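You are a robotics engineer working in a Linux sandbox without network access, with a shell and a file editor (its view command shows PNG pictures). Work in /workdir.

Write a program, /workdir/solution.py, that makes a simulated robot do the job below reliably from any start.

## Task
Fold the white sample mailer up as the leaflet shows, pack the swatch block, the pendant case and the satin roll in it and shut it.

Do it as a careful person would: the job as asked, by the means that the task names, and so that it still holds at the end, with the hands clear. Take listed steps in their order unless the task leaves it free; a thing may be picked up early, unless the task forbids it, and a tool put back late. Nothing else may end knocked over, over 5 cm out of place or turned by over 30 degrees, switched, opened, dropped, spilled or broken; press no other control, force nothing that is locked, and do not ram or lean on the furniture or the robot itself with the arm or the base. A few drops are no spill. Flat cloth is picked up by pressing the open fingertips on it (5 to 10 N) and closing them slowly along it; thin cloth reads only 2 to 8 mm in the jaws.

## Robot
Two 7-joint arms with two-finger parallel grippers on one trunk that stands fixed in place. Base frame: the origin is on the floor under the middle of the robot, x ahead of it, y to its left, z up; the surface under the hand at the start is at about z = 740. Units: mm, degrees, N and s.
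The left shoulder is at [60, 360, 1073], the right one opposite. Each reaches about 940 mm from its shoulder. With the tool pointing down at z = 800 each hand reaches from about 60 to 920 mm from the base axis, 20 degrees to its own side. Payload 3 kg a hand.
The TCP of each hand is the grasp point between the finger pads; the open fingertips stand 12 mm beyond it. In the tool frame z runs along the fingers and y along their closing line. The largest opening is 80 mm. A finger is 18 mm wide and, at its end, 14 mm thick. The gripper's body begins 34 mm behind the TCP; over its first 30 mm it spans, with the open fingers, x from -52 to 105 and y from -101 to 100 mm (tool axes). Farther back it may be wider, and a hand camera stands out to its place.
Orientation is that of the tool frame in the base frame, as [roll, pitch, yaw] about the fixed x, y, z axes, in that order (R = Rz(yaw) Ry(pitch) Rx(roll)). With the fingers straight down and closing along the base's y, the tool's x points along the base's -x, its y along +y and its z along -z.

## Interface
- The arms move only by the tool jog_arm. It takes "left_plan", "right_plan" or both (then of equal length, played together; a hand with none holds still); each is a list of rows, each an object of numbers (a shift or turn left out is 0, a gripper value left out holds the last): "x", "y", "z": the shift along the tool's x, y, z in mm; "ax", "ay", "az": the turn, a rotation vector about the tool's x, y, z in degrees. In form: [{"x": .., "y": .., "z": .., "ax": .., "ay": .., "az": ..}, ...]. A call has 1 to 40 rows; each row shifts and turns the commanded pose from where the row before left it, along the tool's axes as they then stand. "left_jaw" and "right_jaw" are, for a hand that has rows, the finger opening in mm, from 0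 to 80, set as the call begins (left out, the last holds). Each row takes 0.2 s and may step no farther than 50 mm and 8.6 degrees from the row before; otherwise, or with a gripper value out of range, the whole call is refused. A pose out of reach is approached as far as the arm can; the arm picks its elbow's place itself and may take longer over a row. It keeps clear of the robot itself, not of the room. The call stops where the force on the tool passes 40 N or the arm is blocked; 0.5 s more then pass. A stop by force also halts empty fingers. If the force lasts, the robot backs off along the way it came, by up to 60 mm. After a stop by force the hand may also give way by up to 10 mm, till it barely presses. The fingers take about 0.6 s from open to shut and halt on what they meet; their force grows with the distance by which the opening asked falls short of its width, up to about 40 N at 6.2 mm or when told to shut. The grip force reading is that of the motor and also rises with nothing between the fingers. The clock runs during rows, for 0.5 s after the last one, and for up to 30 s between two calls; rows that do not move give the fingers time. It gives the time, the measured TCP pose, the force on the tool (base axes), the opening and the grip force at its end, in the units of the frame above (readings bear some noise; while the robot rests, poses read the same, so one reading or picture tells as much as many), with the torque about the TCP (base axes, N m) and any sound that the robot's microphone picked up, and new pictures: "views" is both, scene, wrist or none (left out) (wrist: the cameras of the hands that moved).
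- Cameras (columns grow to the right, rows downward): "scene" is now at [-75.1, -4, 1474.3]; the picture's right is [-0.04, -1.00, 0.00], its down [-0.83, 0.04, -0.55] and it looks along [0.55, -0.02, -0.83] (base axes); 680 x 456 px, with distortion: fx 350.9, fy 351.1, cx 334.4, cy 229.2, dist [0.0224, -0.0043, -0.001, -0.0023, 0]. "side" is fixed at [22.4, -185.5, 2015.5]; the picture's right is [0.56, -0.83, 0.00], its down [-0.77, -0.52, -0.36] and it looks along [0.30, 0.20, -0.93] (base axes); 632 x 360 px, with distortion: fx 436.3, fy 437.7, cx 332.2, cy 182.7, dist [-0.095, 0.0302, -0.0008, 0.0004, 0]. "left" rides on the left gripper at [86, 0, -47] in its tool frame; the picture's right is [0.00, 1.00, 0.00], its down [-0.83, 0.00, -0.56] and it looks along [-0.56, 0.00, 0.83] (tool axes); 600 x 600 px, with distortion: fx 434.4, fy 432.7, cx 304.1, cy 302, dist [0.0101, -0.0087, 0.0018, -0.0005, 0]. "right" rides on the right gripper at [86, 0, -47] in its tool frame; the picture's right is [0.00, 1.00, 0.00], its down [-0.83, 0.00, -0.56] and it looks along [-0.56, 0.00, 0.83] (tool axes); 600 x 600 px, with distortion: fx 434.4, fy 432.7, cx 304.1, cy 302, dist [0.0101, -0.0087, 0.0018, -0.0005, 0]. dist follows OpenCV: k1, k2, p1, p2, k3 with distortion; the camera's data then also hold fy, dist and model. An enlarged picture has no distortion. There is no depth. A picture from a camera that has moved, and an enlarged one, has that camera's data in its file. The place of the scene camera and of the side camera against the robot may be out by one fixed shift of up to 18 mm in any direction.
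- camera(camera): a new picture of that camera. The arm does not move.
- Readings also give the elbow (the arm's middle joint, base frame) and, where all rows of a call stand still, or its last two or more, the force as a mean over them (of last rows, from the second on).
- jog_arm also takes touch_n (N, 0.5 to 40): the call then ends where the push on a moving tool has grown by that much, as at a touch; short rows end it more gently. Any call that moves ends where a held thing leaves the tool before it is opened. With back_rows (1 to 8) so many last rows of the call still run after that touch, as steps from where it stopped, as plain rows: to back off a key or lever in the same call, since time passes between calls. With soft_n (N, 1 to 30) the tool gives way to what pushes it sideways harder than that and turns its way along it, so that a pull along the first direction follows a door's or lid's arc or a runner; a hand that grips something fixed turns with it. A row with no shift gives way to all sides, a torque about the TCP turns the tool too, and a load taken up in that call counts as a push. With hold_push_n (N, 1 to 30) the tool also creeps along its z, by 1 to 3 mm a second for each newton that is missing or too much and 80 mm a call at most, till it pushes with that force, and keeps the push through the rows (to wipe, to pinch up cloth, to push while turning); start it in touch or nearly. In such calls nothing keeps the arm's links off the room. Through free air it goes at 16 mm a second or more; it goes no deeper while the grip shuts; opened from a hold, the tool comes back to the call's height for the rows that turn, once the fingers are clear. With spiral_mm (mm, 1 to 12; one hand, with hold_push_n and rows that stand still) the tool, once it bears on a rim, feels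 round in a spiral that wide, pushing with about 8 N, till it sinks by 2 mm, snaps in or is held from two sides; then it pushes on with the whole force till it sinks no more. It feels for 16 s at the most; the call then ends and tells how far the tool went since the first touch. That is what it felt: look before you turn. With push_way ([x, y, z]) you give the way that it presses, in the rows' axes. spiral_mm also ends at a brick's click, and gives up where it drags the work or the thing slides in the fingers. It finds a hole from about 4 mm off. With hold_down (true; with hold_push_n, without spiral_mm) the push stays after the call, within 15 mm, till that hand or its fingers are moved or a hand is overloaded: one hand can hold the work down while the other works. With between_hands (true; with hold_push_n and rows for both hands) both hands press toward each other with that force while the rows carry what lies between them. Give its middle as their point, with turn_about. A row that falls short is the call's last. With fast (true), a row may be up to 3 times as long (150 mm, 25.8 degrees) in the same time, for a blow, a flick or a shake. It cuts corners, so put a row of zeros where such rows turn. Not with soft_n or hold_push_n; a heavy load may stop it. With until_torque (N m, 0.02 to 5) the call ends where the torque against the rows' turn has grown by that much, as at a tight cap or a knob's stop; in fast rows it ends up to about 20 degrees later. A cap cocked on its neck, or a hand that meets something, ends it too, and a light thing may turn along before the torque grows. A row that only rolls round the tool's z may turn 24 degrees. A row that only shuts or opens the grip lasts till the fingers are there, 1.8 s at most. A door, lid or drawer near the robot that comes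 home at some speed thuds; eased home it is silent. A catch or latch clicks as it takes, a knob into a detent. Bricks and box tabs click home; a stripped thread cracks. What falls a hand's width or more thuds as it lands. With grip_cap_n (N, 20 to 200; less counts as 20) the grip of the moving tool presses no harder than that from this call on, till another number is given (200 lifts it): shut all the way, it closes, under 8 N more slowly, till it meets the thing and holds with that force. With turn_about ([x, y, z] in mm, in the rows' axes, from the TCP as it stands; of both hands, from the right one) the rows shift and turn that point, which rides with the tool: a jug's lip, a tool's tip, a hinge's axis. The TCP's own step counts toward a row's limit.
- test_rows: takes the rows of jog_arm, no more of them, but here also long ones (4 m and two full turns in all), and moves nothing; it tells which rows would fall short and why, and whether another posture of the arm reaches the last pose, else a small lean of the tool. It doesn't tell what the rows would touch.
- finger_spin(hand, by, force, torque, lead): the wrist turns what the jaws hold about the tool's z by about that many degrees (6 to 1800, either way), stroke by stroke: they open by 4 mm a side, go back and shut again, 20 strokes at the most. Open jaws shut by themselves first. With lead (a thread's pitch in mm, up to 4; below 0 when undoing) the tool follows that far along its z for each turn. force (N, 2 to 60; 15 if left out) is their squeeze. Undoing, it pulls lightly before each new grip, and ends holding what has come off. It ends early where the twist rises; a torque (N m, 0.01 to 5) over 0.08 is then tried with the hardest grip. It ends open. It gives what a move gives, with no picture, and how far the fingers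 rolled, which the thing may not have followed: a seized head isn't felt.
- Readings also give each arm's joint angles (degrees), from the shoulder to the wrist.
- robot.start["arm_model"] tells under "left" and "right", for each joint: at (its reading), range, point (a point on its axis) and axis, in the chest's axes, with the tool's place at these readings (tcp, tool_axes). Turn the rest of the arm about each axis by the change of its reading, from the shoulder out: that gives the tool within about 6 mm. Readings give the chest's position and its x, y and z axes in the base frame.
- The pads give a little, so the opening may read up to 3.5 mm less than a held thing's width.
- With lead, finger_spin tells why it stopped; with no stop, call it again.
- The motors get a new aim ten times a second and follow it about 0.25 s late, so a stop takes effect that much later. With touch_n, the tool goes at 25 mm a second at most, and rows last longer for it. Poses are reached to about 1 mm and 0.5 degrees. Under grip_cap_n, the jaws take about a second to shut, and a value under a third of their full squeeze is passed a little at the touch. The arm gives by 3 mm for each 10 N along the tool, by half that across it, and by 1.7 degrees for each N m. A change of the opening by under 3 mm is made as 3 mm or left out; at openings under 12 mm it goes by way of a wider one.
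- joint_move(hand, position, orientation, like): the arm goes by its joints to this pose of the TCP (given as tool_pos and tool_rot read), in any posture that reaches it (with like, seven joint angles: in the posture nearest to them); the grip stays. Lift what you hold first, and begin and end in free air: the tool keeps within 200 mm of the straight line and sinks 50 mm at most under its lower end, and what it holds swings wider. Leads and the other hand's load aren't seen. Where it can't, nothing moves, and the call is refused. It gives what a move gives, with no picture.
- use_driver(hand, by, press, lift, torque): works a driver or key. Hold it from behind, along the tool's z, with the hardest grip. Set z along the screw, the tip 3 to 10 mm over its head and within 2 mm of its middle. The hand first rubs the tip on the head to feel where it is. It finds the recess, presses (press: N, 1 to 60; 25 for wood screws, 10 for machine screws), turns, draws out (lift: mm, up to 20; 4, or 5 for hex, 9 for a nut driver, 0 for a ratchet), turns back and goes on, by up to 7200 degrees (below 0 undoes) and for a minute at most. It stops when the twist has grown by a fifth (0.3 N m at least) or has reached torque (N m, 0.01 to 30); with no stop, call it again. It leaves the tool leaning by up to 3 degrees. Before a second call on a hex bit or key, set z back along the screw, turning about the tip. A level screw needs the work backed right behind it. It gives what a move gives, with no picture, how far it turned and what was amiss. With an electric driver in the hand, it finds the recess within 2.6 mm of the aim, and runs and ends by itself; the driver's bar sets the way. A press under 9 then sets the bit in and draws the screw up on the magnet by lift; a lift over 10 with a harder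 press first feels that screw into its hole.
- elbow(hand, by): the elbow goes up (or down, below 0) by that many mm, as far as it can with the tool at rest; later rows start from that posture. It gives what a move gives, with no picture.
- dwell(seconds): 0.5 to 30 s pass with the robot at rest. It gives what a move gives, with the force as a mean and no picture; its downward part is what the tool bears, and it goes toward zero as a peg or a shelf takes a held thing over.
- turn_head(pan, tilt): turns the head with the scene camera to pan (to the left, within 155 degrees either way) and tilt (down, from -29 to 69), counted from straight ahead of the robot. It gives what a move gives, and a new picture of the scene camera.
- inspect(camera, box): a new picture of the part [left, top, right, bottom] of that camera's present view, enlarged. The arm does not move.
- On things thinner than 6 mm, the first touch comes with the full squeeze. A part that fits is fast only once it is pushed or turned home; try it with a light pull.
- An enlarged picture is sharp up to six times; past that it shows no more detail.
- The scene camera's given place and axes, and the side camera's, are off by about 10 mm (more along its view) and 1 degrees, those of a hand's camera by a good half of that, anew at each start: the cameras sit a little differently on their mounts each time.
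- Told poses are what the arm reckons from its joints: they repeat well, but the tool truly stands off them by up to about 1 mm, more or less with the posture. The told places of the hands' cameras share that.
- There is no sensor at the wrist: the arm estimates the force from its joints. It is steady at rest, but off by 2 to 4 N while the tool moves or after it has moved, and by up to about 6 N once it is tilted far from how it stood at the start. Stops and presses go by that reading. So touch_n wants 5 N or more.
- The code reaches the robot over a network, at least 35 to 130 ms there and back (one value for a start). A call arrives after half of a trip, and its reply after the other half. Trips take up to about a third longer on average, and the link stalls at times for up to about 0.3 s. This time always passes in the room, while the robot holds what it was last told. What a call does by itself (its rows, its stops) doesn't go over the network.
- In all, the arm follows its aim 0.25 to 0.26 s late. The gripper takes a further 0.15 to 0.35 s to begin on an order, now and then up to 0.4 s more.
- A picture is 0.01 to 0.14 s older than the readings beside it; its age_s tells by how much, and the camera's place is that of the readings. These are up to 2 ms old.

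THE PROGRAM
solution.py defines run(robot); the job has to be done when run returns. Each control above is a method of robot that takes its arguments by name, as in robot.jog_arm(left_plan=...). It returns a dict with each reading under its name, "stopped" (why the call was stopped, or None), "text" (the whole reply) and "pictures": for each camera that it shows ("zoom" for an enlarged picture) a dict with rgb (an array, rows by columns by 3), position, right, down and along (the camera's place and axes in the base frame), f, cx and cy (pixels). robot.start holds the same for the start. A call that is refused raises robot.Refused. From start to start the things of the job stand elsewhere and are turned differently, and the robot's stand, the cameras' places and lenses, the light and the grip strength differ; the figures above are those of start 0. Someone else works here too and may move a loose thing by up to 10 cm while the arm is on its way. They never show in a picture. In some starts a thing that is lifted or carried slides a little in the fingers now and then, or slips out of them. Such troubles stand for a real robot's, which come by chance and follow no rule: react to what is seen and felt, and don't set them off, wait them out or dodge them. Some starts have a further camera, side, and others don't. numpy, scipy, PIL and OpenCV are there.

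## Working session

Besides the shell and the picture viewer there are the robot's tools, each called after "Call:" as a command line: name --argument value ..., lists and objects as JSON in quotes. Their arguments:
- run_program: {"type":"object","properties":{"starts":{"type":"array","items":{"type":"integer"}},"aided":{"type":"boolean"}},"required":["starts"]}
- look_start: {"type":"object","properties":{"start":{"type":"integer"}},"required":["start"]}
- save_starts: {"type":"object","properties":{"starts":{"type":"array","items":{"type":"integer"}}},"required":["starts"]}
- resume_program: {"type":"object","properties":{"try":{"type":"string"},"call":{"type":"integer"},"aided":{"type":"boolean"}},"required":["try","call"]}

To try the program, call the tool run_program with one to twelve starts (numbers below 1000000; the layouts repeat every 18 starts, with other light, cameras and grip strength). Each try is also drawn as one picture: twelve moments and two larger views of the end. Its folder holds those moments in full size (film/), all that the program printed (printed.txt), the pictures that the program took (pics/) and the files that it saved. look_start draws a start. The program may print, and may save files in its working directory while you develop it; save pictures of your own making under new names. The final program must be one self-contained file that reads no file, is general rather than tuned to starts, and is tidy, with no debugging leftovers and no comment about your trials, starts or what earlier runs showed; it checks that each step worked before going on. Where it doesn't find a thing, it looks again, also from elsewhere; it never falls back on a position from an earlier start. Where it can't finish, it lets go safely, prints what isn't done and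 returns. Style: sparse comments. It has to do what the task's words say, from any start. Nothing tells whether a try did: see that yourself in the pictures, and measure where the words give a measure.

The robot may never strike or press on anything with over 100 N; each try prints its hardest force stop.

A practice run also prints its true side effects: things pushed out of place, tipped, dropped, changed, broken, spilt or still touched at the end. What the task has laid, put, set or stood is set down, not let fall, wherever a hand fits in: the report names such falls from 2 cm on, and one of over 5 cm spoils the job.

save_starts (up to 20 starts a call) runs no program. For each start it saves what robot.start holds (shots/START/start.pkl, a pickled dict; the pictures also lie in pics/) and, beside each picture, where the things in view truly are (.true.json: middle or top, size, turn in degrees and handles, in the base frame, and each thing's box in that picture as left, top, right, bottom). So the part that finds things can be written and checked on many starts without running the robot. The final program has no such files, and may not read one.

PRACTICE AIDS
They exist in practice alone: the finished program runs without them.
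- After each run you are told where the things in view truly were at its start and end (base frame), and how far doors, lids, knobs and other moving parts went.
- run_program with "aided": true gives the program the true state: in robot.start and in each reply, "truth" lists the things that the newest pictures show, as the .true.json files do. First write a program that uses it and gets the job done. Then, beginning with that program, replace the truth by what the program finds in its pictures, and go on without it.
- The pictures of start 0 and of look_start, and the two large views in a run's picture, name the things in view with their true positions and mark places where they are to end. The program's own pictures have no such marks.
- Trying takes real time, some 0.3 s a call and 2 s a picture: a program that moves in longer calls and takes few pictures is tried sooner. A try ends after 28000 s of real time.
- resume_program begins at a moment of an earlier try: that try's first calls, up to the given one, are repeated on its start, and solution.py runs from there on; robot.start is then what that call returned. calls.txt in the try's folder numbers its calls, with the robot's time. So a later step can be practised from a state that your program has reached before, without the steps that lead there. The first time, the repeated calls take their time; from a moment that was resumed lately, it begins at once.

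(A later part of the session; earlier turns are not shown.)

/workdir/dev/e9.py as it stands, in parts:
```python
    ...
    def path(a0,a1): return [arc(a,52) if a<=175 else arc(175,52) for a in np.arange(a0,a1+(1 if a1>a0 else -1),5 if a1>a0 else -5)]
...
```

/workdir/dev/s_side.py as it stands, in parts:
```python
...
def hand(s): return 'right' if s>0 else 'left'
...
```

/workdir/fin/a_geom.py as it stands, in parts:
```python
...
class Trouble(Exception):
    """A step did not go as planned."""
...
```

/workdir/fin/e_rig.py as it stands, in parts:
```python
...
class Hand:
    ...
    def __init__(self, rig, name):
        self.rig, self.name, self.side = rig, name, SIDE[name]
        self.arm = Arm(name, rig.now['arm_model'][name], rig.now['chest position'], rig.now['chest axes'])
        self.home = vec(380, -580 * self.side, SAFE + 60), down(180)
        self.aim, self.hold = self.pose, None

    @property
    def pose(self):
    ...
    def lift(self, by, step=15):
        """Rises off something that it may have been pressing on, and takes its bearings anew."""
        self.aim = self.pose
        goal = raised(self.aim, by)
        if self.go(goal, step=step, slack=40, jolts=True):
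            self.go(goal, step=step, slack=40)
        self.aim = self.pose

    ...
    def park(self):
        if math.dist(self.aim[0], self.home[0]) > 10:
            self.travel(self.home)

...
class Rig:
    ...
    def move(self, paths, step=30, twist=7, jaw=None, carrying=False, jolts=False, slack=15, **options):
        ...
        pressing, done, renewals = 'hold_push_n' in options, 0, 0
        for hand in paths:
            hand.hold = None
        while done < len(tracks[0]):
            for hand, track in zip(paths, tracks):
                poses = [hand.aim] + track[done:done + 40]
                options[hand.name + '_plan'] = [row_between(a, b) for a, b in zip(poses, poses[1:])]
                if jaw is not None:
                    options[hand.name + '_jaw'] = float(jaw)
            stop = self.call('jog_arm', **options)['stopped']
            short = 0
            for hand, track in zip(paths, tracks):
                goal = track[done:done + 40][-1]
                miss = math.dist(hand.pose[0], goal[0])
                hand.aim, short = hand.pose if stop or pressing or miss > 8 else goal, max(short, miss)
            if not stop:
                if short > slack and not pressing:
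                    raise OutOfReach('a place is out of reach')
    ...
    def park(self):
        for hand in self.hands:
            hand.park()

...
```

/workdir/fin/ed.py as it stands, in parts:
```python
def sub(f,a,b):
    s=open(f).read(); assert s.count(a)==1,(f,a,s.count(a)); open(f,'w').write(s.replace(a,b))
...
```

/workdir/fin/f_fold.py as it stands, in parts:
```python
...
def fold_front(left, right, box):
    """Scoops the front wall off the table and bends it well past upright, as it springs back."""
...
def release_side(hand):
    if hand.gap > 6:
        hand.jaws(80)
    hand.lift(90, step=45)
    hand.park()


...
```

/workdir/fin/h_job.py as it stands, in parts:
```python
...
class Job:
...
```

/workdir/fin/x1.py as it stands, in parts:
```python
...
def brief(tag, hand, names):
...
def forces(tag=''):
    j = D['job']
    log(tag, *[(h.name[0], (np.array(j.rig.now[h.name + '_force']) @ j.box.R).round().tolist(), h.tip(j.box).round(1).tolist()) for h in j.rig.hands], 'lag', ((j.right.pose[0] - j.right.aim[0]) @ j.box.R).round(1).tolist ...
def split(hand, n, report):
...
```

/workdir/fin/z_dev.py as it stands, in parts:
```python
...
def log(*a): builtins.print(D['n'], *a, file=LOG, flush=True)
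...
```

```bash
cd /workdir/fin; cat h_job.py; cat z_dev.py; cat x_common.py
```

```text
# ---------------------------------------------------------------- the job

class Job:
    def __init__(self, robot):
        self.rig = Rig(robot)
        self.left, self.right = self.rig.hands
        self.box, self.spots, self.carton, self.depth = None, {}, None, None

    def steps(self):
        return [('find the blank and the samples', self.survey),
                ('fold the front wall up', self.raise_front),
                ('fold the back wall up', self.raise_back),
                ('fold the ears in and lock the right side', self.lock_right),
                ('lock the left side', self.lock_left),
                ('pack the samples', self.pack_all),
                ('fold the wings of the lid', self.bend_wings),
                ('shut the lid', self.shut)]

    def persist(self, action, check, tries=3):
        """Repeats the action till the check after it is passed."""
        for _ in range(tries):
            try:
                action()
                self.rig.park()
            except Trouble as trouble:
                print('Backing out:', trouble)
                self.back_out()
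            passed = check()
            self.rig.park()
            if passed:
                return
        raise Trouble('it did not work in several tries')

    def back_out(self):
        """Lets go of whatever the hands hold or press, and draws them out."""
        for hand in self.rig.hands:
            try:
                hand.aim = hand.pose
                if hand.aim[0][2] < SAFE - 50:
                    if 1 < hand.gap < 60:
                        hand.jaws(hand.gap + 16)
                    hand.slide(-40 * hand.aim[1][:, 2], 4)
            except Trouble as trouble:
                print('While letting go:', trouble)
        for hand in sorted(self.rig.hands, key=lambda hand: -hand.aim[0][2]) * 2:
            try:
                hand.park()
            except Trouble as trouble:
                print('While parking:', trouble)

    # Looking

    def assume(self, names, angle):
        self.box = self.box.folded(dict.fromkeys(names, angle))

    def look(self, unknown=(), loose=(), hand=None, target=(0, 0, 0), least=.4, **place):
        """Measures the mailer's place and the named creases with a hand's camera."""
        hand, unknown = hand or self.left, dict(unknown)
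        for swing in (0, 0, 20, -20):
            try:
                view = hand.view_from(self.box, target, swing=swing, **place)
            except Trouble:
                place = {}
                continue
            box, fit = fit_mailer(view, self.box, unknown, loose)
            if fit < .6:
                box, fit = max((box, fit), fit_mailer(view, self.box, unknown, loose, 130, 32), key=lambda f: f[1])
            if fit > least:
                shift, self.box = math.dist(box.centre, self.box.centre), box
                if shift < 50:
                    return view
        raise Trouble('the mailer cannot be made out')

    def look_at_side(self, hand, unknown=(), loose=()):
        return self.look(unknown, loose, hand, (60 * hand.side, 0, 0), bearing=90 - 90 * hand.side, tilt=25, distance=380)

    def confirm(self):
        """Checks with the head camera that the mailer has not been moved since the last look."""
        view = self.rig.view('scene')
        box = search_mailer(view, self.box, 110, 5, range(-20, 21, 5))
        there, here = (support(view, place, window=3)[0] for place in (box, self.box))
        if math.dist(box.centre, self.box.centre) > 12 and there > 1.2 * here:
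            raise Trouble('the mailer has been moved')

    def survey(self):
        self.rig.park()
        pan, tilt = self.rig.now['head pan, tilt']
        for turned in (0, 15, -15):
            if turned:
                self.rig.call('turn_head', pan=pan + turned, tilt=tilt)
            view = self.rig.view('scene')
            rough = search_mailer(view, Mailer((450, 130), -90), 260, 12, range(-180, 180, 5))
            blank, fit = fit_mailer(view, rough, {})
            if fit > .35 and self.calibrate(blank):
                break
        else:
            raise Trouble('the blank is not to be seen')
        self.carton = carton_bounds(self.rig.view('scene'), self.box)
        for sample in SAMPLES:
            self.find(sample)
        x = self.box.centre[0]
        self.depth = np.clip(460, x - 15, x + 105)

    def calibrate(self, blank):
        """The flat blank, seen from several sides, tells how each camera sits."""
        views, self.rig.corrections = [], {}
        for hand, places in ((self.right, ((0, 20, 25), (70, 20, -25))), (self.left, ((-80, 15, -25), (80, 15, 25)))):
            for offset, tilt, swing in places:
                bearing = blank.bearing(hand.arm.shoulder) + offset
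                view = hand.view_from(blank, (0, 80, 0), bearing, tilt, swing=swing)
                if not views:
                    blank = fit_mailer(view, blank, {}, reach=60)[0]
                views.append((hand.name, view))
            hand.park()
        blank, corrections = calibrate(views, blank)
        scene = self.rig.view('scene')
        seen = fit_mailer(scene, blank, {}, reach=60)[0]
        if min(quality(view, blank) for _, view in views) < .6:
            return False
        self.box, self.rig.corrections = blank, corrections | {'scene': align(scene, seen, blank)}
        return True

    def find(self, sample):
        """Finds a sample roughly: with the head camera, or else from above with a hand's."""
        self.rig.park()
        spot = spot_by_colour(self.rig.view('scene'), sample, TABLE + 24)
        for hand, x, y in ((self.right, 450, -230), (self.left, 450, 200), (self.right, 620, -100), (self.right, 300, -100)):
            if spot is None:
                spot = spot_by_colour(hand.view_from(Frame((x, y), 0), (0, 0, 0)), sample, TABLE + 24)
                hand.park()
        if spot is None:
            raise Trouble(f'the {sample.name} is not to be seen')
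        self.spots[sample] = spot

    # Folding

    def station(self, width, reach, most_turn, room):
        """A y and yaw for the mailer: in the right arm's reach, beside the samples, with room (u, v) to the carton."""
        def cost(place):
            u, v, _ = Frame((self.depth, place[0]), place[1]).local(self.carton).T
            return 20 * max(0, np.minimum(room[0] - u, room[1] - v).max()) + place[0] - 4 * place[1]

        x, y, _ = self.right.arm.shoulder
        farthest = y + math.sqrt(reach ** 2 - (self.depth - x) ** 2)
        nearest = min(farthest, max(200, *[spot.centre[1] + 75 + width for spot in self.spots.values()]))
        return min(((y, yaw) for y in np.linspace(nearest, farthest, 12) for yaw in range(-90, -91 - most_turn, -5)),
                   key=cost)

    def carry(self, y, yaw, unknown=(), loose=(), target=(0, 0, 0)):
        """Moves the mailer by its front wall to where both hands can do the next step."""
        goal = Frame((self.depth, y), yaw)

        def action():
            hand, start = self.right, self.box
            slant = np.clip((90 - start.folds['front']) / 13, 0, 1)
            handle, R = vec(30, -71.5 - 5.5 * slant, 0), down(0, 0, -6 * slant)
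            begin, end = start.point(handle), goal.point(handle)
            # While it lies flat, the blank is first drawn away from the samples, to have room to turn.
            clear = vec(begin[0] + 10, max(begin[1] + 70, end[1] + 60), TABLE) if start.folds['back'] < 30 else begin
            way = [Frame(clear + t * (end - clear), start.yaw + t * wrap(yaw - start.yaw)).pose((0, 0, 33.5), R)
                   for t in np.linspace(0, 1, 13)]
            grip = start.pose(handle + (0, 0, 32), R)
            hand.jaws(50)
            hand.travel(raised(grip, 66), way[::6])
            hand.go(raised(grip, 30))
            if hand.go(grip, step=5, touch_n=10) or not 1.5 < hand.jaws(0, cap=20) < 5:
                raise Trouble('the front wall is not between the fingers')
            try:
                hand.go(*way, raised(way[-1], -1.5), step=15, twist=3, carrying=True)
            finally:
                spin = hand.pose[1] @ grip[1].T
                self.box = start.moved(hand.pose[0] + spin @ (start.centre - grip[0]),
                                       start.yaw + math.degrees(math.atan2(spin[1, 0], spin[0, 0])))
            hand.jaws(30)
            hand.lift(56, step=30)

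        def arrived():
            return math.dist(self.box.centre, goal.centre) < 30 and abs(wrap(self.box.yaw - yaw)) < 6

        def check():
            self.look(unknown, loose, target=target)
            return arrived()

        if not arrived():
            self.persist(action, check)

    def raise_front(self):
        def action():
            pin_for_front(self.left, self.right, self.box)
            self.confirm()
            fold_front(self.left, self.right, self.box)
            self.assume(['front'], 77)

        def check():
            self.look({'front': (0, 110)}, target=(0, 80, 0))
            return self.box.folds['front'] > 65

        self.persist(action, check)

    def raise_back(self):
        def action():
            pin_for_back(self.right, self.box)
            self.confirm()
            fold_back(self.left, self.right, self.box)
            self.assume(['back'], 66)

        def check():
            self.look({'back': (0, 100), 'lid': (-20, 25)}, ['front', 'tuck'])
            return self.box.folds['back'] > 56

        self.carry(np.clip(self.box.centre[1] + 5, 100, 260), -15, loose=['front'], target=(0, 80, 0))
        self.persist(action, check)

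    def tuck_ears(self, hand, unknown, loose):
        back, front = EARS[hand.name]
        for _ in range(3):
            todo = [path(hand.side, self.box) for ear, path in ((back, back_ear_path), (front, front_ear_path))
                    if self.box.folds[ear] < 72]
            if not todo:
                return
            fold_ears(hand, todo)
            self.assume([back, front], 89)
            self.look_at_side(hand, unknown | {back: (0, 130), front: (0, 130)}, loose)
        raise Trouble(f'the {hand.name} ears do not stay in')

    def lock(self, hand, prepare, let_go):
        """Rolls a side over, unless it stands already, and presses its two tabs home."""
        outer, clicks, seated = hand.name + ' outer', self.rig.clicks + 2, False

        def action():
            nonlocal seated
            standing = self.box.folds[outer] > 70
            if not standing:
                prepare()
            try:
                (straddle_side if standing else roll_side)(hand, self.box)
                self.assume(WALLS[hand.name] + EARS['left'] + EARS['right'] + ['front', 'back'], 89)
                self.assume(['lid'], -18)
                seat_side(hand, self.box, clicks)
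                seated = True
            finally:
                release_side(hand)
                if not standing:
                    let_go()

        def check():
            if seated:
                self.look_at_side(hand, {'lid': (-45, 10)}, ['tuck'])
            else:
                unknown = {'back': (50, 92), 'front': (55, 92), 'lid': (-45, 10), outer: (0, 92)}
                view = self.look_at_side(hand, unknown, ['tuck'])
                self.box = fit_side(view, self.box, hand.name)
            return seated

        self.persist(action, check)

    def lock_right(self):
        left, right = self.rig.hands

        def prepare():
            flat = self.box.folds['right outer'] < 20
            if flat:
                pin_side(right, self.box)
            self.look_at_side(left, dict.fromkeys(EARS['left'], (0, 130)), ['back', 'front', 'lid', 'tuck'])
            if flat and math.dist(right.tip(self.box), (135, 0, 3)) > 20:
                raise Trouble('the mailer has been moved')
            self.tuck_ears(left, {'front': (55, 90), 'back': (40, 90)}, ['lid', 'tuck'])
            pin_ears(left, self.box)
            if flat:
                unpin_side(right, self.box)
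            self.box = self.box.folded({'front': 90, 'back': 90, 'lid': -33} | dict.fromkeys(EARS['left'], 102))
            ears = dict.fromkeys(EARS['right'] if flat else (), (0, 130))
            self.look_at_side(right, {'front': (55, 92), 'back': (50, 92), 'lid': (-45, 10)} | ears, ['tuck'])
            if min(self.box.folds['front'], self.box.folds['back']) < 80:
                raise Trouble('an ear has slipped from under the fingers')
            self.assume(['front', 'back'], 90)
            self.tuck_ears(right, {}, ['lid', 'tuck'])

        self.carry(*self.station(275, 800, 10, (355, 215)), {'back': (45, 80)}, ['front', 'lid', 'tuck'])
        self.lock(right, prepare, lambda: unpin_ears(left, self.box))

    def lock_left(self):
        left, right = self.rig.hands

        def prepare():
            clamp_side(right, self.box)
            ears = EARS['left'] if self.box.folds['left outer'] < 20 else ()
            self.look_at_side(left, dict.fromkeys(ears, (0, 130)), ['lid', 'tuck'])
            self.tuck_ears(left, {}, ['lid', 'tuck'])

        self.lock(left, prepare, lambda: release_side(right))

    # Packing

    def plan_grasp(self, sample):
        """The hand and heading that reach the sample and its berth, with most room for the fingers."""
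        spot = self.spots[sample]
        around = np.vstack([self.box.place(EDGE_PANEL, EDGE_POINT), self.carton]
                           + [other.rim_at(place) for other, place in self.spots.items() if other is not sample])

        def cost(choice):
            hand, heading = choice
            room = clearance(grasp_pose(sample, spot, heading), sample.width + 16, around)
            return abs(wrap(heading - self.box.yaw + 90)) - 40 * min(room, 9) + 150 * (hand is self.left)

        headings = (spot.yaw if sample.symmetry else self.box.yaw) + np.arange(0, 360, sample.symmetry or 30)
        for hand, heading in sorted(((hand, heading) for hand in self.rig.hands for heading in headings), key=cost):
            grasp = grasp_pose(sample, spot, heading)
            way = way_to_berth(sample, grasp, self.box)
            if hand.reaches(raised(grasp, 160), grasp, *way):
                return hand, heading, way
        raise Trouble(f'the {sample.name} is out of reach')

    def sight(self, view, sample):
        rough = spot_by_colour(view, sample, TABLE + 24)
        return rough and spot_by_marking(view, sample, rough)

    def approach(self, sample):
        """Hovers over the sample till two looks agree on where it lies."""
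        self.find(sample)
        for _ in range(4):
            hand, heading, way = self.plan_grasp(sample)
            self.rig.hands[hand is self.left].park()
            hand.jaws(80)
            grasp = grasp_pose(sample, self.spots[sample], heading)
            hand.travel(raised(grasp, 160), [grasp, *way])
            for height, tolerance in ((100, 40), (None, 8)):
                before, spot = self.spots[sample], self.sight(self.rig.view(hand.name), sample)
                if spot is None:
                    self.find(sample)
                    break
                self.spots[sample], grasp = spot, grasp_pose(sample, spot, heading)
                if math.dist(spot.centre, before.centre) > tolerance:
                    break
                if height is None:
                    return hand, grasp
                hand.go(raised(grasp, height), step=45)
        raise Trouble(f'the {sample.name} cannot be made out')

    def pack(self, sample):
        def action():
            hand, grasp = self.approach(sample)
            pick(hand, sample, grasp)
            way = way_to_berth(sample, grasp, self.box)
            try:
                hand.go(*way[:-4], carrying=True)
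                self.confirm()
                hand.go(*way[-4:], carrying=True)
                set_down(hand, sample, self.box)
            except Trouble:
                put_back(hand, sample, grasp, way)
                raise

        self.persist(action, lambda: sample not in self.unpacked(), tries=4)

    def unpacked(self):
        view = self.look({'lid': (-45, 10)}, ['tuck'])
        missing = []
        for sample in SAMPLES:
            spot = self.sight(view, sample)
            self.spots[sample] = spot or self.spots[sample]
            if not (spot and lies_packed(sample, spot, self.box)):
                missing.append(sample)
        return missing

    def pack_all(self):
        self.carry(*self.station(180, 722, 30, (460, 215)), {'lid': (-45, 10)}, ['tuck'])
        for sample in SAMPLES:
            self.pack(sample)

    # Shutting

    def bend_wings(self):
        def action():
            fold_wings(self.rig, self.box)
            self.assume(WINGS, 95)

        def check():
            self.look({'lid': (-45, 20)} | dict.fromkeys(WINGS, (0, 130)), ['tuck'])
            return min(self.box.folds[wing] for wing in WINGS) > 84

        self.persist(action, check)

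    def shut(self):
        def action():
            pin_box(self.right, self.box)
            if self.box.folds['tuck'] < 18:
                bend_tuck(self.left, self.box)
                self.box = self.box.folded({'lid': 90 - self.box.folds['back'], 'tuck': 27})
            shut_lid(self.left, self.box)
            unpin_box(self.right, self.box)
            self.assume(['lid', 'tuck'], 90)

        def check():
            self.look({'lid': (-30, 90), 'tuck': (0, 100)}, least=.58, bearing=180, tilt=45, distance=380)
            return self.box.folds['lid'] > 84

        self.persist(action, check)


def run(robot):
    job = Job(robot)
    steps = job.steps()
    for index, (_, step) in enumerate(steps):
        try:
            step()
        except Trouble as trouble:
            job.back_out()
            print(f'Stopped: {trouble}. Not done: ' + '; '.join(name for name, _ in steps[index:]) + '.')
            return
    print('The mailer is folded, packed and shut.')


# ======== development harness (not part of the final file)
import json, pickle, time, builtins
np.set_printoptions(precision=1, suppress=True, linewidth=200)
LOG = open('log.txt', 'w')
D = dict(n=0, truth={}, rig=None, job=None)
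def log(*a): builtins.print(D['n'], *a, file=LOG, flush=True)
def print(*a): log('PRINT', *a); builtins.print(*a)
TN = {'front': 'front wall', 'back': 'back wall', 'lid': 'lid', 'tuck': 'tuck flap'}
SN = {'front': 'F', 'back': 'B', 'lid': 'lid', 'tuck': 'tuck'}
for s_ in HANDS:
    for a_, b_, c_ in (('front ear', 'front ear', 'fe'), ('back ear', 'back ear', 'be'), ('wing', 'lid wing', 'w'), ('outer', 'outer wall', 'o'), ('roof', 'wall top', 't'), ('inner', 'inner wall', 'i')):
        TN[f'{s_} {a_}'] = f'{s_} {b_}'; SN[f'{s_} {a_}'] = s_[0].upper() + c_
_call = Rig.call
def call(self, name, **k):
    D['n'] += 1
    try: r = _call(self, name, **k)
    except Trouble as e: log('REFUSED', e, k.get('hand'), np.round(k.get('position', 0))); raise
    for t in r.get('truth') or []: D['truth'][t['name'].replace('white sample mailer', 'm').strip()] = dict(t, n=D['n'])
    if r.get('stopped') and 'as much as' not in r['stopped']: log('STOP', r['stopped'][:90])
    if r.get('heard'): log('HEARD', r['heard'])
    if 'out of reach' in r['text']: log('SHORT', [l for l in r['text'].split('\n') if 'out of reach' in l])
    if name == 'camera': D['pic'] = (k['camera'], r['pictures'][k['camera']])
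    return r
Rig.call = call
def state():
    j = D['job']; b = j.box
    return dict(box=b and [list(b.centre[:2]), b.yaw, b.folds], corr={k: list(v) for k, v in j.rig.corrections.items()}, depth=j.depth,
                spots={s.name: [list(p.centre[:2]), p.yaw, p.top, p.sure] for s, p in j.spots.items()}, carton=None if j.carton is None else j.carton[j.carton[:, 2] == 750, :2].round().tolist())
EXTRA = ('locked',)
def dump(tag, **k):
    pickle.dump(dict(pic=D['pic'][1], hand=D['pic'][0], tag=tag, truth=D['truth'], state=state(), last={a: b for a, b in D['job'].rig.now.items() if a not in ('pictures', 'truth')}, **k), open(f"{D['n']:03d}_{tag}.pkl", 'wb'))
_fit = fit_mailer
def fit_mailer(view, guess, unknown, loose=(), reach=30, turn_reach=6):
    t0 = time.time(); m, q = _fit(view, guess, unknown, loose, reach, turn_reach); T = D['truth']; o = ''
    dump('fit', guess=[list(guess.centre[:2]), guess.yaw, guess.folds], unknown=dict(unknown), loose=list(loose))
    if 'm' in T: o = 'err %s %.1f' % (m.local(T['m']['centre'])[:2] * -1, wrap(m.yaw - T['m']['yaw']))
    for k in NAMES[1:]:
        t = T.get('m ' + TN[k]); fresh = t and t['n'] == D['n']
        if (k in unknown or k in loose) and (k != 'tuck' or abs(m.folds[k]) > 3) or fresh and abs(t['now'] - m.folds[k]) > 4: o += f" {SN[k]} {m.folds[k]:.0f}" + (f"/{t['now']:.0f}" if fresh else '')
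    log('FIT', D['pic'][0], 'q%.2f' % q, m.centre[:2].round(), round(m.yaw), 'mv', guess.local(m.centre)[:2].round(), o)
    return m, q
_marking = spot_by_marking
def spot_by_marking(view, sample, rough):
    s = _marking(view, sample, rough); t = D['truth'].get(sample.name); dump('spot')
    log('SPOT', sample.name[:6], s.centre[:2].round(), 'top %.0f' % s.top, '' if s.sure else 'ROUGH', 'box', D['job'].box.local(s.centre)[:2].round(),
        'err %s %.0f a %.0f' % ((s.centre - t['centre'])[:2], s.top - t['centre'][2] - 9, wrap(s.yaw - t['yaw'], sample.symmetry or 1)) if t else '')
    return s
_edge = Hand.feel_edge
def feel_edge(self, box, pose, outward):
    c = box.centre; _edge(self, box, pose, outward); log('EDGE %.1f' % (-box.local(c) @ outward))
Hand.feel_edge = feel_edge
_seat = seat_side
def seat_side(hand, box, clicks):
    go = hand.go; T = []
    def g(*p, **k):
        r = go(*p, **k); t = hand.tip(box); T.append('%s%.1f/%.1f/%.1f' % ('!' * r, hand.gap, abs(t[0]), t[2])); return r
    hand.go = g
    try: _seat(hand, box, clicks)
    finally: del hand.go; log('SEAT', *T)
_confirm = Job.confirm
def confirm(self):
    try: _confirm(self)
    finally: dump('confirm')
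Job.confirm = confirm
def traced(f):
    def g(*a, **k):
        j = D['job']; log('>', f.__name__, *[x.name for x in a if isinstance(x, (Hand, Sample))], *[round(x) for x in a if isinstance(x, (int, float))])
        builtins.print(D['n'], f.__name__, json.dumps(state(), default=float), file=STATES, flush=True)
        r = f(*a, **k)
        if f.__name__ in DETAIL: log('  <', f.__name__, r, *[(h.name[0], h.tip(j.box).round(1).tolist(), h.gap) for h in a if isinstance(h, Hand)])
        return r
    g.__name__ = f.__name__
    return g
STATES = open('states.txt', 'w')
DETAIL = ('seat_side', 'roll_side', 'pin_ears', 'pin_box', 'pick', 'clamp_side')
for f_ in 'pin_for_front fold_front pin_for_back fold_back fold_ears pin_side pin_ears roll_side catch_side straddle_side seat_side clamp_side unpin_ears pick set_down fold_wings pin_box bend_tuck shut_lid'.split():
    if f_ in globals(): globals()[f_] = traced(globals()[f_])
for f_ in 'raise_front raise_back lock_right lock_left pack_all pack bend_wings shut carry'.split(): setattr(Job, f_, traced(getattr(Job, f_)))
_init = Job.__init__
def init(self, robot):
    if 'arm_model' not in robot.start: robot.start['arm_model'] = MODEL
    _init(self, robot); D['job'] = self
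    if STATE:
        self.box = Mailer(*STATE['box']); self.depth = STATE['depth']; self.rig.corrections = {k: np.array(v) for k, v in STATE['corr'].items()}
        self.spots = {s: Spot(*STATE['spots'][s.name]) for s in SAMPLES if s.name in STATE['spots']}; D['n'] = CALL; self.carton = np.array([(*p, TABLE + w) for p in STATE.get('carton') or [(9999, 9999)] for w in range(10, 240, 25)])
Job.__init__ = init
_steps = Job.steps
def steps(self):
    S = _steps(self); N = [f.__name__ for _, f in S]
    return S[N.index(FIRST) if FIRST else 0:N.index(LAST) + 1 if LAST else None]
Job.steps = steps

def rep(tag='', cams=('scene', 'side')):
    j = D['job']; n0 = D['n']
    for c in cams:
        try: j.rig.call('camera', camera=c)
        except Exception: pass
    T = D['truth']; o = ''
    for k in NAMES[1:]:
        t = T.get('m ' + TN[k])
        if t and t['n'] > n0 and abs(t['now']) > 2 and (k in WATCH or abs(t['now'] - 90) > 3): o += f" {SN[k]}={t['now']:.1f}"
    log(tag, '|', o, '| m', j.box.local(T['m']['centre'])[:2], *[(h.name[0], (np.array(j.rig.now[h.name + '_force']) @ j.box.R).round().tolist(), h.tip(j.box).round(1).tolist(), h.gap) for h in j.rig.hands if h.pose[0][2] < 1030])
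WATCH = ('lid', 'tuck')
def watch(hand):
    go = hand.go
    def g(*p, **k):
        r = go(*p, **k); rep(len(p)); return r
    hand.go = g
def brief(tag, hand, names):
    j = D['job']; n0 = D['n']
    for c in (hand.name, 'scene', 'side'):
        try: j.rig.call('camera', camera=c)
        except Exception: pass
        if all(D['truth'].get('m ' + TN[k], {'n': 0})['n'] > n0 for k in names): break
    T = D['truth']
    log(tag, [round(T['m ' + TN[k]]['now'], 1) if T.get('m ' + TN[k], {'n': 0})['n'] > n0 else None for k in names], 'm', j.box.local(T['m']['centre'])[:2],
        (np.array(j.rig.now[hand.name + '_force']) @ j.box.R).round().tolist(), 'tip', hand.tip(j.box).round(1).tolist(), 'lag', ((hand.pose[0] - hand.aim[0]) @ j.box.R).round(1).tolist())
def watch2(hand, names, skip=0, stop=99):
    go = hand.go; n = [0]
    def g(*p, **k):
        r = go(*p, **k); n[0] += 1
        if n[0] > skip: brief(len(p), hand, names)
        if n[0] >= stop: raise Trouble('enough')
        return r
    hand.go = g
def forces(tag=''):
    j = D['job']
    log(tag, *[(h.name[0], (np.array(j.rig.now[h.name + '_force']) @ j.box.R).round().tolist(), h.tip(j.box).round(1).tolist()) for h in j.rig.hands], 'lag', ((j.right.pose[0] - j.right.aim[0]) @ j.box.R).round(1).tolist())
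def split(hand, n, report):
    go = hand.go
    def g(*p, **k):
        for i in range(0, len(p), n):
            try: r = go(*p[i:i + n], **k)
            finally: report(f'{i}/{len(p)}')
            if r: break
        return r
    hand.go = g
```

```bash
cd /workdir/fin; cat g_pack.py; cat lg; cat ed.py; ls ../runs | tail -30
```

```text
# ---------------------------------------------------------------- packing

FLOOR = 3
OVER_WALL = 76


def grasp_pose(sample, spot, heading):
    """The heading is the base-frame direction of the hand's camera; it snaps to the sample's sides."""
    relative = heading - spot.yaw
    if sample.symmetry:
        relative -= wrap(relative, sample.symmetry)
    return spot.pose((0, 0, spot.top - TABLE - sample.grip_depth), leaning(relative, sample.lean))


def berth_poser(sample, box):
    return box.poser(leaning(-90, sample.lean))


def way_to_berth(sample, grasp, box):
    """Low over the table to a place beside the box, then over the wall, clear of the open lid."""
    at = berth_poser(sample, box)
    u, v, _ = box.local(grasp[0])
    height = box.local(grasp[0] + grasp[1] @ TIP)[2]
    if u > 200:
        low = raised(grasp, 42 - height)
        gate = at(np.clip(u, 250, 330), -45, 42)
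        way = [low, (gate[0], grasp[1]), gate, at(190, -40, OVER_WALL)]
    else:
        way = [raised(grasp, 42 - height), raised(grasp, OVER_WALL - height)]
    u, v = sample.berth
    return way + [at(u, min(v, -10) - 10, OVER_WALL), at(u, v - 5, 70), at(u, v, 45)]


def pick(hand, sample, grasp):
    hand.jaws(sample.width + 16)
    hand.go(raised(grasp, 25), step=45)
    if hand.go(grasp, step=4, touch_n=10):
        raise Trouble(f'something is in the way of taking the {sample.name}')
    if abs(hand.jaws(0, cap=20) - sample.width + 1) > 4:
        raise Trouble(f'the {sample.name} is not between the fingers')


def set_down(hand, sample, box):
    """Lowers the sample by touch; if it meets another first, tries a little farther along."""
    at, u = berth_poser(sample, box), sample.berth[0]
    resting = FLOOR + Sample.HEIGHT - sample.grip_depth
    for shift in (0, 6, -6):
        v = sample.berth[1] + shift * np.sign(sample.berth[1])
        hand.go(at(u, v, resting + 24), carrying=True)
        hand.go(at(u, v, resting - 4), step=2, touch_n=7, carrying=True)
        if hand.tip(box)[2] < resting + 10:
            hand.jaws(sample.width + 8)
            hand.go(at(u, v, 45), at(u, v - 10, 75), at(u, min(v, 0) - 25, 130))
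            return
        hand.lift(10)
    raise Trouble(f'there is no room for the {sample.name}')


def put_back(hand, sample, grasp, way):
    """Takes a sample that is still in the fingers back to where it came from."""
    hand.aim = hand.pose
    if abs(hand.gap - sample.width + 1) < 5:
        nearest = min(range(len(way)), key=lambda k: math.dist(way[k][0], hand.aim[0]))
        hand.go(*way[nearest::-1], raised(grasp, 12), carrying=True)
        hand.go(raised(grasp, -4), step=2, touch_n=7, carrying=True)


def lies_packed(sample, spot, box):
    """Flat on the floor, and clear of where the wings and the tuck flap come down."""
    u, v, w = box.local(sample.rim_at(spot)).T
    return np.abs(u).max() < 86 and -56 < v.min() and v.max() < 66 and w[0] < FLOOR + Sample.HEIGHT + 9


#!/bin/bash
cd /workdir; for d in $(ls -d runs/* | tail -${1:-1}); do echo == $d $(tail -1 $d/calls.txt); grep -E "${2:-.}" $d/log.txt | cut -c1-${W:-230}; done
def sub(f,a,b):
    s=open(f).read(); assert s.count(a)==1,(f,a,s.count(a)); open(f,'w').write(s.replace(a,b))
def cut(f,a,b,new):
    s=open(f).read(); i=s.index(a); j=s.index(b,i) if b else len(s); open(f,'w').write(s[:i]+new+s[j:])
092_start9
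093_start9
094_start0
094_start15
094_start2
094_start4
095_start15
096_start15
097_start15
098_start15
099_start15
100_start2
101_start2
102_start15
102_start2
102_start4
103_start2
104_start15
105_start15
106_start0
106_start17
106_start2
106_start4
107_start0
108_start15
109_start15
110_start0
110_start2
110_start4
110_start7
```

```bash
cd /workdir; W=200 fin/lg 110 'PRINT|STOP|REFUSED|> (fold_front|raise|lock)|FIT' | head -120
```

```text
== runs/024_start3 14 20.3 s camera
== runs/025_start3 31 35.5 s camera
== runs/026_start3 72 123.3 s camera
== runs/027_start3 73 126.2 s camera
== runs/028_start3 74 98.1 s camera
== runs/029_start3 76 99.1 s camera
== runs/030_start3 78 102.4 s camera
== runs/031_start3 80 99.5 s camera
== runs/032_start3 78 100.8 s camera
== runs/033_start3 122 159.0 s camera
== runs/034_start3 111 174.8 s camera
== runs/035_start3 61 94.1 s camera
== runs/036_start3 89 140.9 s camera
== runs/037_start3 114 173.5 s camera
== runs/038_start3 127 190.8 s jog_arm
== runs/039_start3 122 181.6 s jog_arm
== runs/040_start3 126 188.0 s camera
== runs/041_start3 127 185.4 s camera
== runs/042_start3 164 228.8 s camera
== runs/043_start3 181 255.3 s camera
== runs/044_start11 25 38.2 s camera
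== runs/044_start16 25 39.8 s camera
== runs/044_start7 25 39.1 s camera
== runs/045_start3 154 221.1 s camera
== runs/046_start3 159 223.9 s camera
== runs/047_start3 105 169.7 s camera
== runs/048_start3 124 191.7 s camera
== runs/049_start3 214 259.0 s camera
== runs/050_start3 227 266.8 s camera
== runs/051_start3 253 284.9 s camera
== runs/052_start3 277 302.1 s camera
== runs/053_start3 277 305.7 s camera
== runs/054_start3 240 275.8 s camera
== runs/055_start3 332 382.7 s camera
== runs/056_start3 370 422.8 s camera
== runs/057_start3 406 467.3 s camera
== runs/058_start3 385 441.7 s camera
== runs/059_start3 410 469.8 s camera
== runs/060_start3 419 475.7 s jog_arm
== runs/061_start11 29 45.5 s camera
== runs/062_start11 43 51.2 s camera
== runs/063_start11 94 115.9 s jog_arm
== runs/064_start11 92 107.6 s jog_arm
== runs/065_start11 92 108.5 s jog_arm
== runs/066_start11 51 60.8 s camera
== runs/067_start11 50 58.3 s camera
== runs/068_start11 218 414.0 s camera
== runs/068_start17 5 8.1 s camera
== runs/069_start11 170 341.4 s camera
== runs/069_start17 216 388.1 s camera
== runs/070_start11 303 567.6 s camera
== runs/071_start11 216 371.4 s inspect
== runs/072_start11 213 382.0 s camera
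== runs/073_start11 207 377.8 s camera
== runs/074_start11 218 390.4 s camera
== runs/075_start15 239 437.5 s joint_move
== runs/075_start17 250 449.0 s camera
== runs/075_start2 19 31.1 s jog_arm
== runs/076_start0 171 334.8 s camera
== runs/076_start15 246 436.0 s camera
== runs/076_start17 368 652.8 s joint_move
== runs/076_start2 22 31.6 s camera
== runs/076_start4 36 60.6 s camera
== runs/076_start9 336 614.5 s camera
== runs/077_start0 180 341.9 s camera
== runs/078_start2 8 11.3 s camera
== runs/079_start2 14 17.8 s camera
== runs/080_start17 384 653.3 s camera
== runs/081_start2 169 328.5 s jog_arm
3 FIT scene q0.87 [426. 218.] -123 mv [ 2. -3.] err [ 9.9 -8.6] -0.1
5 FIT right q0.49 [436. 222.] -122 mv [-8.  6.] err [ 1.5 -2.8] 1.2
15 FIT scene q0.87 [426. 218.] -123 mv [ 9. -9.] err [ 9.9 -8.5] -0.1
18 > raise_front
29 > fold_front left right
46 FIT left q0.96 [448. 215.] -121 mv [ 0. 11.] err [0.9 1. ] 0.1 F 75/77
47 > raise_back
62 FIT left q0.95 [458. 217.] -15 mv [-2. -3.] err [ 0.3 -0.5] 0.1 F 78/77
99 FIT left q0.90 [458. 217.] -15 mv [ 0. -1.] err [ 0.4 -1.3] -0.1 F 75/75 B 66/66 lid 1/0
100 > lock_sides
114 FIT left q0.92 [457. 260.] -90 mv [ 1. -2.] err [0.6 0.5] 0.2 F 74/77 B 60/60 lid 1/0
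125 FIT left q0.90 [458. 261.] -90 mv [-0.  0.] err [0.1 0.6] 0.2 F 76/77 B 59/60 lid 1/0
139 FIT left q0.91 [458. 260.] -90 mv [ 1. -0.] err [0.8 0.5] 0.2 F 70/70 B 58/58 lid 0/0 Lfe 87/86 Lbe 88
159 FIT right q0.74 [458. 260.] -90 mv [0. 0.] err [ 0.9 -0.5] 0.1 lid -33/-33
164 STOP stopped in row 5 (right hand): the force on the tool passed its limit at 46 N (the reading
169 PRINT Stopped: stopped in row 5 (right hand): the force on the tool passed its limit at 46 N (the readings are from after the stop); the commanded pose is now the measured one. Not done: fold the 
== runs/081_start9 406 767.2 s joint_move
5 FIT scene q0.49 [484.  49.] -101 mv [-10.  -8.] err [-2.5 17.4] -0.5
7 FIT right q0.57 [468.  56.] -101 mv [ -4. -16.] err [-6.6  1.1] 0.1
17 FIT scene q0.49 [483.  49.] -101 mv [-0. 17.] err [-2.1 17.4] -0.5
20 > raise_front
31 > fold_front left right
48 FIT left q0.97 [480.  49.] -100 mv [-0. 13.] err [-1.1  0.3] 0.2 F 75/77
49 > raise_back
64 FIT left q0.95 [462.  98.] -15 mv [ 2. -2.] err [-0.7 -0. ] -0.5 F 77/77
101 FIT left q0.91 [464.  99.] -16 mv [2. 1.] err [-0.1  0.8] 0.1 F 77/77 B 72/72 lid 0/-0
102 > lock_sides
116 FIT left q0.95 [458. 201.] -90 mv [-1. -2.] err [-0.9  0.2] 0.1 F 77/77 B 65/65 lid 0/-1
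127 FIT left q0.91 [458. 202.] -90 mv [-1. -0.] err [-1.7 -0.1] 0.1 F 77/77 B 65/65 lid 0/-1
141 FIT left q0.91 [458. 201.] -90 mv [0. 0.] err [-1.3  0. ] 0.2 F 67/71 B 64/64 lid -1/-1 Lfe 86 Lbe 89
161 FIT right q0.81 [457. 200.] -90 mv [ 1. -1.] err [-0.1 -0.8] 0.4 lid -37/-39
175 FIT right q0.83 [459. 200.] -90 mv [-0.  1.] err [-0.3  0.7] -0.5 lid -35/-39 Rfe 90/89 Rbe 105/105
199 STOP stopped in row 3 (right hand): the held thing left the tool; the commanded pose is now the
220 FIT left q0.82 [458. 203.] -91 mv [-3. -1.] err [-1.3 -1.9] -0.3 lid -18/-20 Rt 90/69 Ri 90/111
257 FIT left q0.69 [459. 204.] -91 mv [-0.  1.] err [-0.6 -1. ] -0.0 lid -19/-20 Rt 90/82
279 FIT left q0.69 [459. 204.] -91 mv [0. 0.] err [-0.6 -0.8] 0.0 lid -19/-20 Rt 90/82
301 FIT left q0.69 [459. 203.] -91 mv [1. 0.] err [ 0.3 -0.8] 0.1 lid -19/-20 Rt 90/82
315 STOP stopped in row 18 (right hand): the held thing left the tool; the commanded pose is now th
315 PRINT Backing out: stopped in row 18 (right hand): the held thing left the tool; the commanded pose is now the measured one
322 FIT left q0.70 [460. 203.] -91 mv [-0.  1.] err [-0.  -0.2] 0.1 lid -19/-20 Rt 90/82
344 FIT left q0.69 [460. 203.] -91 mv [-0. -0.] err [-1.4 -0.5] -0.1 lid -19/-20 Rt 90/82
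372 FIT left q0.62 [459. 197.] -91 mv [ 6. -0.] err [-1.  -0.8] -0.3 lid -19/-19 Lw 93/93 Rw 95/95 Rt 90/82
394 STOP stopped in row 3 (left hand): the force on the tool passed its limit at 44 N (the readings
394 PRINT Backing out: stopped in row 3 (left hand): the force on the tool passed its limit at 44 N (the readings are from after the stop); the commanded pose is now the measured one
405 FIT left q0.55 [476. 201.] -91 mv [-4. 16.] err [-1.   0.7] -0.1 lid 80/41 tuck 68/52 Rt 90/81
405 FIT left q0.55 [476. 201.] -91 mv [-4. 16.] err [-1.   0.7] -0.1 lid 81/41 tuck 68/52 Rt 90/81
406 PRINT Stopped: it did not work in several tries. Not done: shut the lid.
== runs/082_start9 420 750.1 s jog_arm
420 STOP stopped in row 4 (left hand): the force on the tool passed its limit at 46 N (the readings
== runs/083_start9 435 789.7 s jog_arm
406 STOP stopped in row 3 (left hand): the held thing left the tool; the commanded pose is now the 
```

```bash
cd /workdir; W=190 fin/lg 4 'PRINT|STOP|REFUSED|> (fold_front|raise|lock)|FIT.* F ' | head -90
```

```text
== runs/110_start0 317 591.4 s joint_move
20 > raise_front
31 > fold_front left right
48 FIT left q0.99 [375.  83.] -61 mv [0. 2.] err [-1.1 -0.1] -0.4 F 6/4
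60 > fold_front left right
77 FIT left q0.96 [389.  91.] -60 mv [-1. 16.] err [-1.6 -0.2] -0.2 F 77/77
78 > raise_back
92 FIT left q0.96 [460.  98.] -15 mv [-0. -2.] err [-0.8  0.6] -0.5 F 77/77
130 FIT left q0.89 [461.  96.] -16 mv [ 1. -1.] err [-0.9 -0.4] -0.6 F 75/76 B 64/65 lid -0/-1
131 > lock_right
145 FIT left q0.89 [457. 199.] -90 mv [ 1. -3.] err [-0.  -0.5] -0.3 F 77/77 B 58/59 lid -0/-1
156 FIT left q0.96 [457. 199.] -90 mv [-0. -0.] err [-0.3 -0.9] -0.3 F 77/77 B 58/59 lid -1/-1 Lfe -1 Lbe -1
170 FIT left q0.94 [457. 199.] -90 mv [1. 0.] err [-0.6 -0.7] -0.3 F 70/70 B 57/57 lid -1/-1 Lfe 87/86 Lbe 88
190 FIT right q0.91 [458. 199.] -90 mv [0. 0.] err [-0.6 -0.4] -0.4 F 83/87 B 88/88 lid -28/-28 Rfe 0 Rbe -1
234 STOP stopped in row 2 (left hand): the force on the tool passed its limit at 40 N (the readings
255 > lock_left
317 PRINT The mailer is folded, packed and shut.
== runs/110_start2 290 535.6 s joint_move
20 > raise_front
31 > fold_front left right
48 FIT left q0.96 [446. 215.] -121 mv [1. 9.] err [0.9 0.7] -0.3 F 75/78
49 > raise_back
64 FIT left q0.96 [457. 217.] -15 mv [-2. -3.] err [ 0.6 -0.4] 0.1 F 78/78
102 FIT left q0.90 [457. 217.] -15 mv [ 0. -1.] err [ 0.9 -1.3] -0.0 F 75/75 B 65/66 lid 2/1
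103 > lock_right
117 FIT left q0.95 [458. 326.] -90 mv [ 0. -2.] err [1.4 0.9] 0.1 F 75/78 B 59/59 lid 2/1
128 FIT left q0.92 [457. 326.] -90 mv [-0. -1.] err [ 0.2 -0.1] 0.1 F 75/78 B 59/59 lid 1/1 Lfe 1 Lbe -1
142 FIT left q0.90 [458. 325.] -90 mv [0. 1.] err [0.6 0.5] 0.2 F 67/70 B 58/58 lid 1/1 Lfe 87/87 Lbe 88
162 FIT right q0.90 [458. 326.] -90 mv [-0.  1.] err [0.5 0.2] 0.1 F 84/88 B 89/89 lid -31/-31 Rfe 1 Rbe -1
216 PRINT Backing out: a place is out of reach
217 STOP stopped in row 1 (left hand): the force on the tool passed its limit at 50 N (the readings
217 PRINT While letting go: stopped in row 1 (left hand): the force on the tool passed its limit at 50 N (the readings are from after the stop); the commanded pose is now the measured one
218 PRINT While letting go: a place is out of reach
219 PRINT While parking: a place is out of reach
228 > lock_left
284 REFUSED joint_move was refused: it found no way there; nothing moved right [ 380. -580. 1100.]
291 PRINT The mailer is folded, packed and shut.
== runs/110_start4 294 543.8 s joint_move
21 > raise_front
32 > fold_front left right
49 FIT left q0.96 [525. 159.] -106 mv [ 0. 14.] err [-0.4  1.1] -0.1 F 75/77
50 > raise_back
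65 FIT left q0.96 [498. 162.] -15 mv [ 1. -2.] err [0.9 1.3] -0.1 F 77/77
103 FIT left q0.93 [499. 161.] -15 mv [ 1. -1.] err [1.5 0.4] -0.4 F 76/76 B 66/67 lid 0/-1
104 > lock_right
118 FIT left q0.92 [496. 278.] -90 mv [-1. -0.] err [0.3 1.5] -0.2 F 74/77 B 60/61 lid 0/-1
129 FIT left q0.91 [497. 278.] -90 mv [-1.  0.] err [-0.3  1.8] -0.1 F 77/77 B 61/61 lid -1/-1 tuck -3/-1 Lfe -1 Lbe -1
143 FIT left q0.91 [497. 278.] -90 mv [ 0. -0.] err [-0.1  1.7] -0.1 F 70/70 B 58/58 lid -1/-1 tuck -3 Lfe 85 Lbe 89/88
163 FIT right q0.88 [496. 278.] -90 mv [ 0. -0.] err [0.1 0.4] -0.3 F 90/90 B 90/90 lid -36/-36 Rfe -1 Rbe -1
205 STOP stopped in row 3 (left hand): the force on the tool passed its limit at 40 N (the readings
228 > lock_left
294 PRINT The mailer is folded, packed and shut.
== runs/110_start7 350 655.2 s joint_move
21 > raise_front
32 > fold_front left right
49 FIT left q0.99 [421. 278.] -95 mv [-0. -0.] err [0.3 1.3] 0.4 F 1/1
61 > fold_front left right
68 STOP stopped in row 3 (left hand): the force on the tool passed its limit at 40 N (the readings
80 FIT left q0.99 [427. 278.] -94 mv [-1.  5.] err [-0.1  1.5] 0.1 F 17/17
92 > fold_front left right
110 FIT left q0.96 [441. 277.] -93 mv [-0. 15.] err [0.6 1.1] 0.3 F 75/78
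111 > raise_back
126 FIT left q0.95 [460. 257.] -15 mv [ 0. -3.] err [ 1.2 -0.5] 0.1 F 78/78
164 FIT left q0.90 [460. 257.] -15 mv [ 0. -2.] err [ 1.3 -0.8] -0.1 F 76/76 B 67/67 lid 0/-0
165 > lock_right
179 FIT left q0.95 [458. 296.] -100 mv [-0. -2.] err [0.7 0.9] -0.1 F 75/78 B 61/61 lid 1/-0
190 FIT left q0.93 [458. 297.] -100 mv [-1.  0.] err [-0.8  1.1] -0.1 F 75/78 B 61/61 lid -0/-0 Lfe 1 Lbe -1
204 FIT left q0.91 [459. 296.] -100 mv [0. 0.] err [-0.4  1.5] -0.0 F 67/71 B 59/59 lid -0/-0 Lfe 86/86 Lbe 89
224 FIT right q0.88 [458. 295.] -100 mv [ 1. -0.] err [1.1 1.1] -0.2 F 85/88 B 90/89 lid -34/-33 tuck -4/-1 Rfe 0 Rbe -1
277 PRINT Backing out: a place is out of reach
278 STOP stopped in row 1 (left hand): the force on the tool passed its limit at 42 N (the readings
278 PRINT While letting go: stopped in row 1 (left hand): the force on the tool passed its limit at 42 N (the readings are from after the stop); the commanded pose is now the measured one
279 PRINT While letting go: a place is out of reach
280 PRINT While parking: a place is out of reach
289 > lock_left
350 PRINT The mailer is folded, packed and shut.
```

```bash
cd /workdir/fin; cat > /tmp/e1.py <<'E'
import sys; sys.path.insert(0,'/workdir/fin')
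from ed import *
sub('f_fold.py',"""    hand.lift(90, step=45)
    hand.park()
""","""    hand.lift(16)
""")
sub('e_rig.py',"self.aim, self.hold = self.pose, None\n\n","self.aim, self.hold, self.asked_gap = self.pose, None, self.gap\n\n")
sub('e_rig.py',"""                    options[hand.name + '_jaw'] = float(jaw)
""","""                    options[hand.name + '_jaw'] = hand.asked_gap = float(jaw)
""")
sub('h_job.py',"if 1 < hand.gap < 60:","if hand.asked_gap + 1 < hand.gap < 64:")
E
python3 /tmp/e1.py
cp x_common.py x1.py; cat >> x1.py <<'E'
def run(robot):
    j = Job(robot); left, right, box = j.left, j.right, j.box
    left.hold = None
    def r(tag):
        brief(tag, right, ['front']); forces('   ')
    split(right, 3, r)
    go = right.go; n=[0]
    def g(*p, **k):
        n[0]+=1
        if n[0]>7: raise Trouble('enough')
        return go(*p, **k)
    right.go = g
    try: fold_front(left, right, box)
    except Trouble as e: log(e)
E
./mk run=110_start7 at=fold_front extra=x1.py
```

```text
resume 110_start7 32
```

Call:
resume_program --try "110_start7" --call 32 --aided true

```text
start 7: the program ran to its end; ended at 67 s after 30 calls; force stops 0; side effects: none; picture: runs/111_start7/film.png
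truly, at the start (base frame, mm): white sample mailer middle [420.0, 278.0, 741.0], turned -95.0 degrees; swatch block middle [334.0, -51.0, 758.0], turned 41.0 degrees; white sample mailer inside top [424.0, 278.0, 743.0], turned -95.0 degrees; pendant case middle [387.0, -118.0, 758.0], turned 34.0 degrees; satin roll middle [440.0, -185.0, 758.0], turned 38.0 degrees; sample board middle [387.0, -118.0, 744.0], turned 38.0 degrees; mailing box lid middle [762.0, -216.0, 900.0], turned to 25.8 degrees (shut 0.0, open 125.0); white sample mailer back wall middle [518.0, 270.0, 741.0], turned to -0.0 degrees (shut 90.0, open 0.0); white sample mailer left outer wall middle [431.0, 413.0, 741.0], turned to 0.0 degrees (shut 90.0, open 0.0); white sample mailer front wall middle [323.0, 286.0, 741.0], turned to 0.0 degrees (shut 90.0, open 0.0); white sample mailer left back ear middle [528.0, 407.0, 741.0], turned to 0.0 degrees (shut 90.0, open 0.0); white sample mailer right outer wall middle [409.0, 144.0, 741.0], turned to 0.0 degrees (shut 90.0, open 0.0); mailing box middle [763.0, -214.0, 781.0], turned 166.0 degrees; white sample mailer left wall top middle [434.0, 442.0, 741.0], turned to 0.0 degrees (shut 90.0, open 0.0); white sample mailer right inner wall middle [404.0, 84.0, 741.0], turned to 0.0 degrees (shut 90.0, open 0.0); white sample mailer right back ear middle [505.0, 134.0, 741.0], turned to 0.0 degrees (shut 90.0, open 0.0)
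truly, at the end (base frame, mm): white sample mailer middle [421.0, 278.0, 741.0], turned -94.0 degrees; swatch block middle [334.0, -51.0, 758.0], turned 41.0 degrees; white sample mailer inside top [425.0, 278.0, 743.0], turned -94.0 degrees; pendant case middle [387.0, -118.0, 758.0], turned 34.0 degrees; satin roll middle [440.0, -185.0, 758.0], turned 38.0 degrees; white sample mailer front wall middle [326.0, 286.0, 751.0], turned to 21.7 degrees (shut 90.0, open 0.0); white sample mailer right front ear middle [316.0, 149.0, 751.0], turned to 0.0 degrees (shut 90.0, open 0.0); white sample mailer right outer wall middle [411.0, 144.0, 742.0], turned to 0.1 degrees (shut 90.0, open 0.0); white sample mailer right wall top middle [409.0, 114.0, 742.0], turned to -0.0 degrees (shut 90.0, open 0.0); white sample mailer back wall middle [519.0, 271.0, 742.0], turned to 0.0 degrees (shut 90.0, open 0.0); white sample mailer right inner wall middle [407.0, 85.0, 742.0], turned to -0.0 degrees (shut 90.0, open 0.0); white sample mailer left front ear middle [337.0, 422.0, 751.0], turned to 0.0 degrees (shut 90.0, open 0.0); white sample mailer right back ear middle [508.0, 135.0, 742.0], turned to 0.0 degrees (shut 90.0, open 0.0); white sample mailer left outer wall middle [431.0, 413.0, 742.0], turned to 0.3 degrees (shut 90.0, open 0.0); white sample mailer left lid wing middle [627.0, 380.0, 742.0], turned to 0.0 degrees (shut 90.0, open 0.0); white sample mailer left wall top middle [434.0, 443.0, 742.0], turned to -0.0 degrees (shut 90.0, open 0.0)
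truly, parts that move: mailing box lid turns from 0 (shut) to 125 (open) degrees: 25.8 at the start, 25.8 to 25.8 on the way, 25.8 at the end; white sample mailer back wall turns from 90 (shut) to 0 (open) degrees: -0 at the start, -0 to -0 on the way, 0 at the end; white sample mailer left outer wall turns from 90 (shut) to 0 (open) degrees: 0 at the start, 0 to 0.3 on the way, 0.3 at the end; white sample mailer front wall turns from 90 (shut) to 0 (open) degrees: 0 at the start, 0 to 38.4 on the way, 21.7 at the end; white sample mailer left back ear turns from 90 (shut) to 0 (open) degrees: 0 at the start, 0 to 0 on the way, 0 at the end; white sample mailer right outer wall turns from 90 (shut) to 0 (open) degrees: 0 at the start, 0 to 0.1 on the way, 0.1 at the end; white sample mailer left wall top turns from 90 (shut) to 0 (open) degrees: 0 at the start, 0 to 0 on the way, -0 at the end; white sample mailer right inner wall turns from 90 (shut) to 0 (open) degrees: 0 at the start, 0 to 0 on the way, -0 at the end
```

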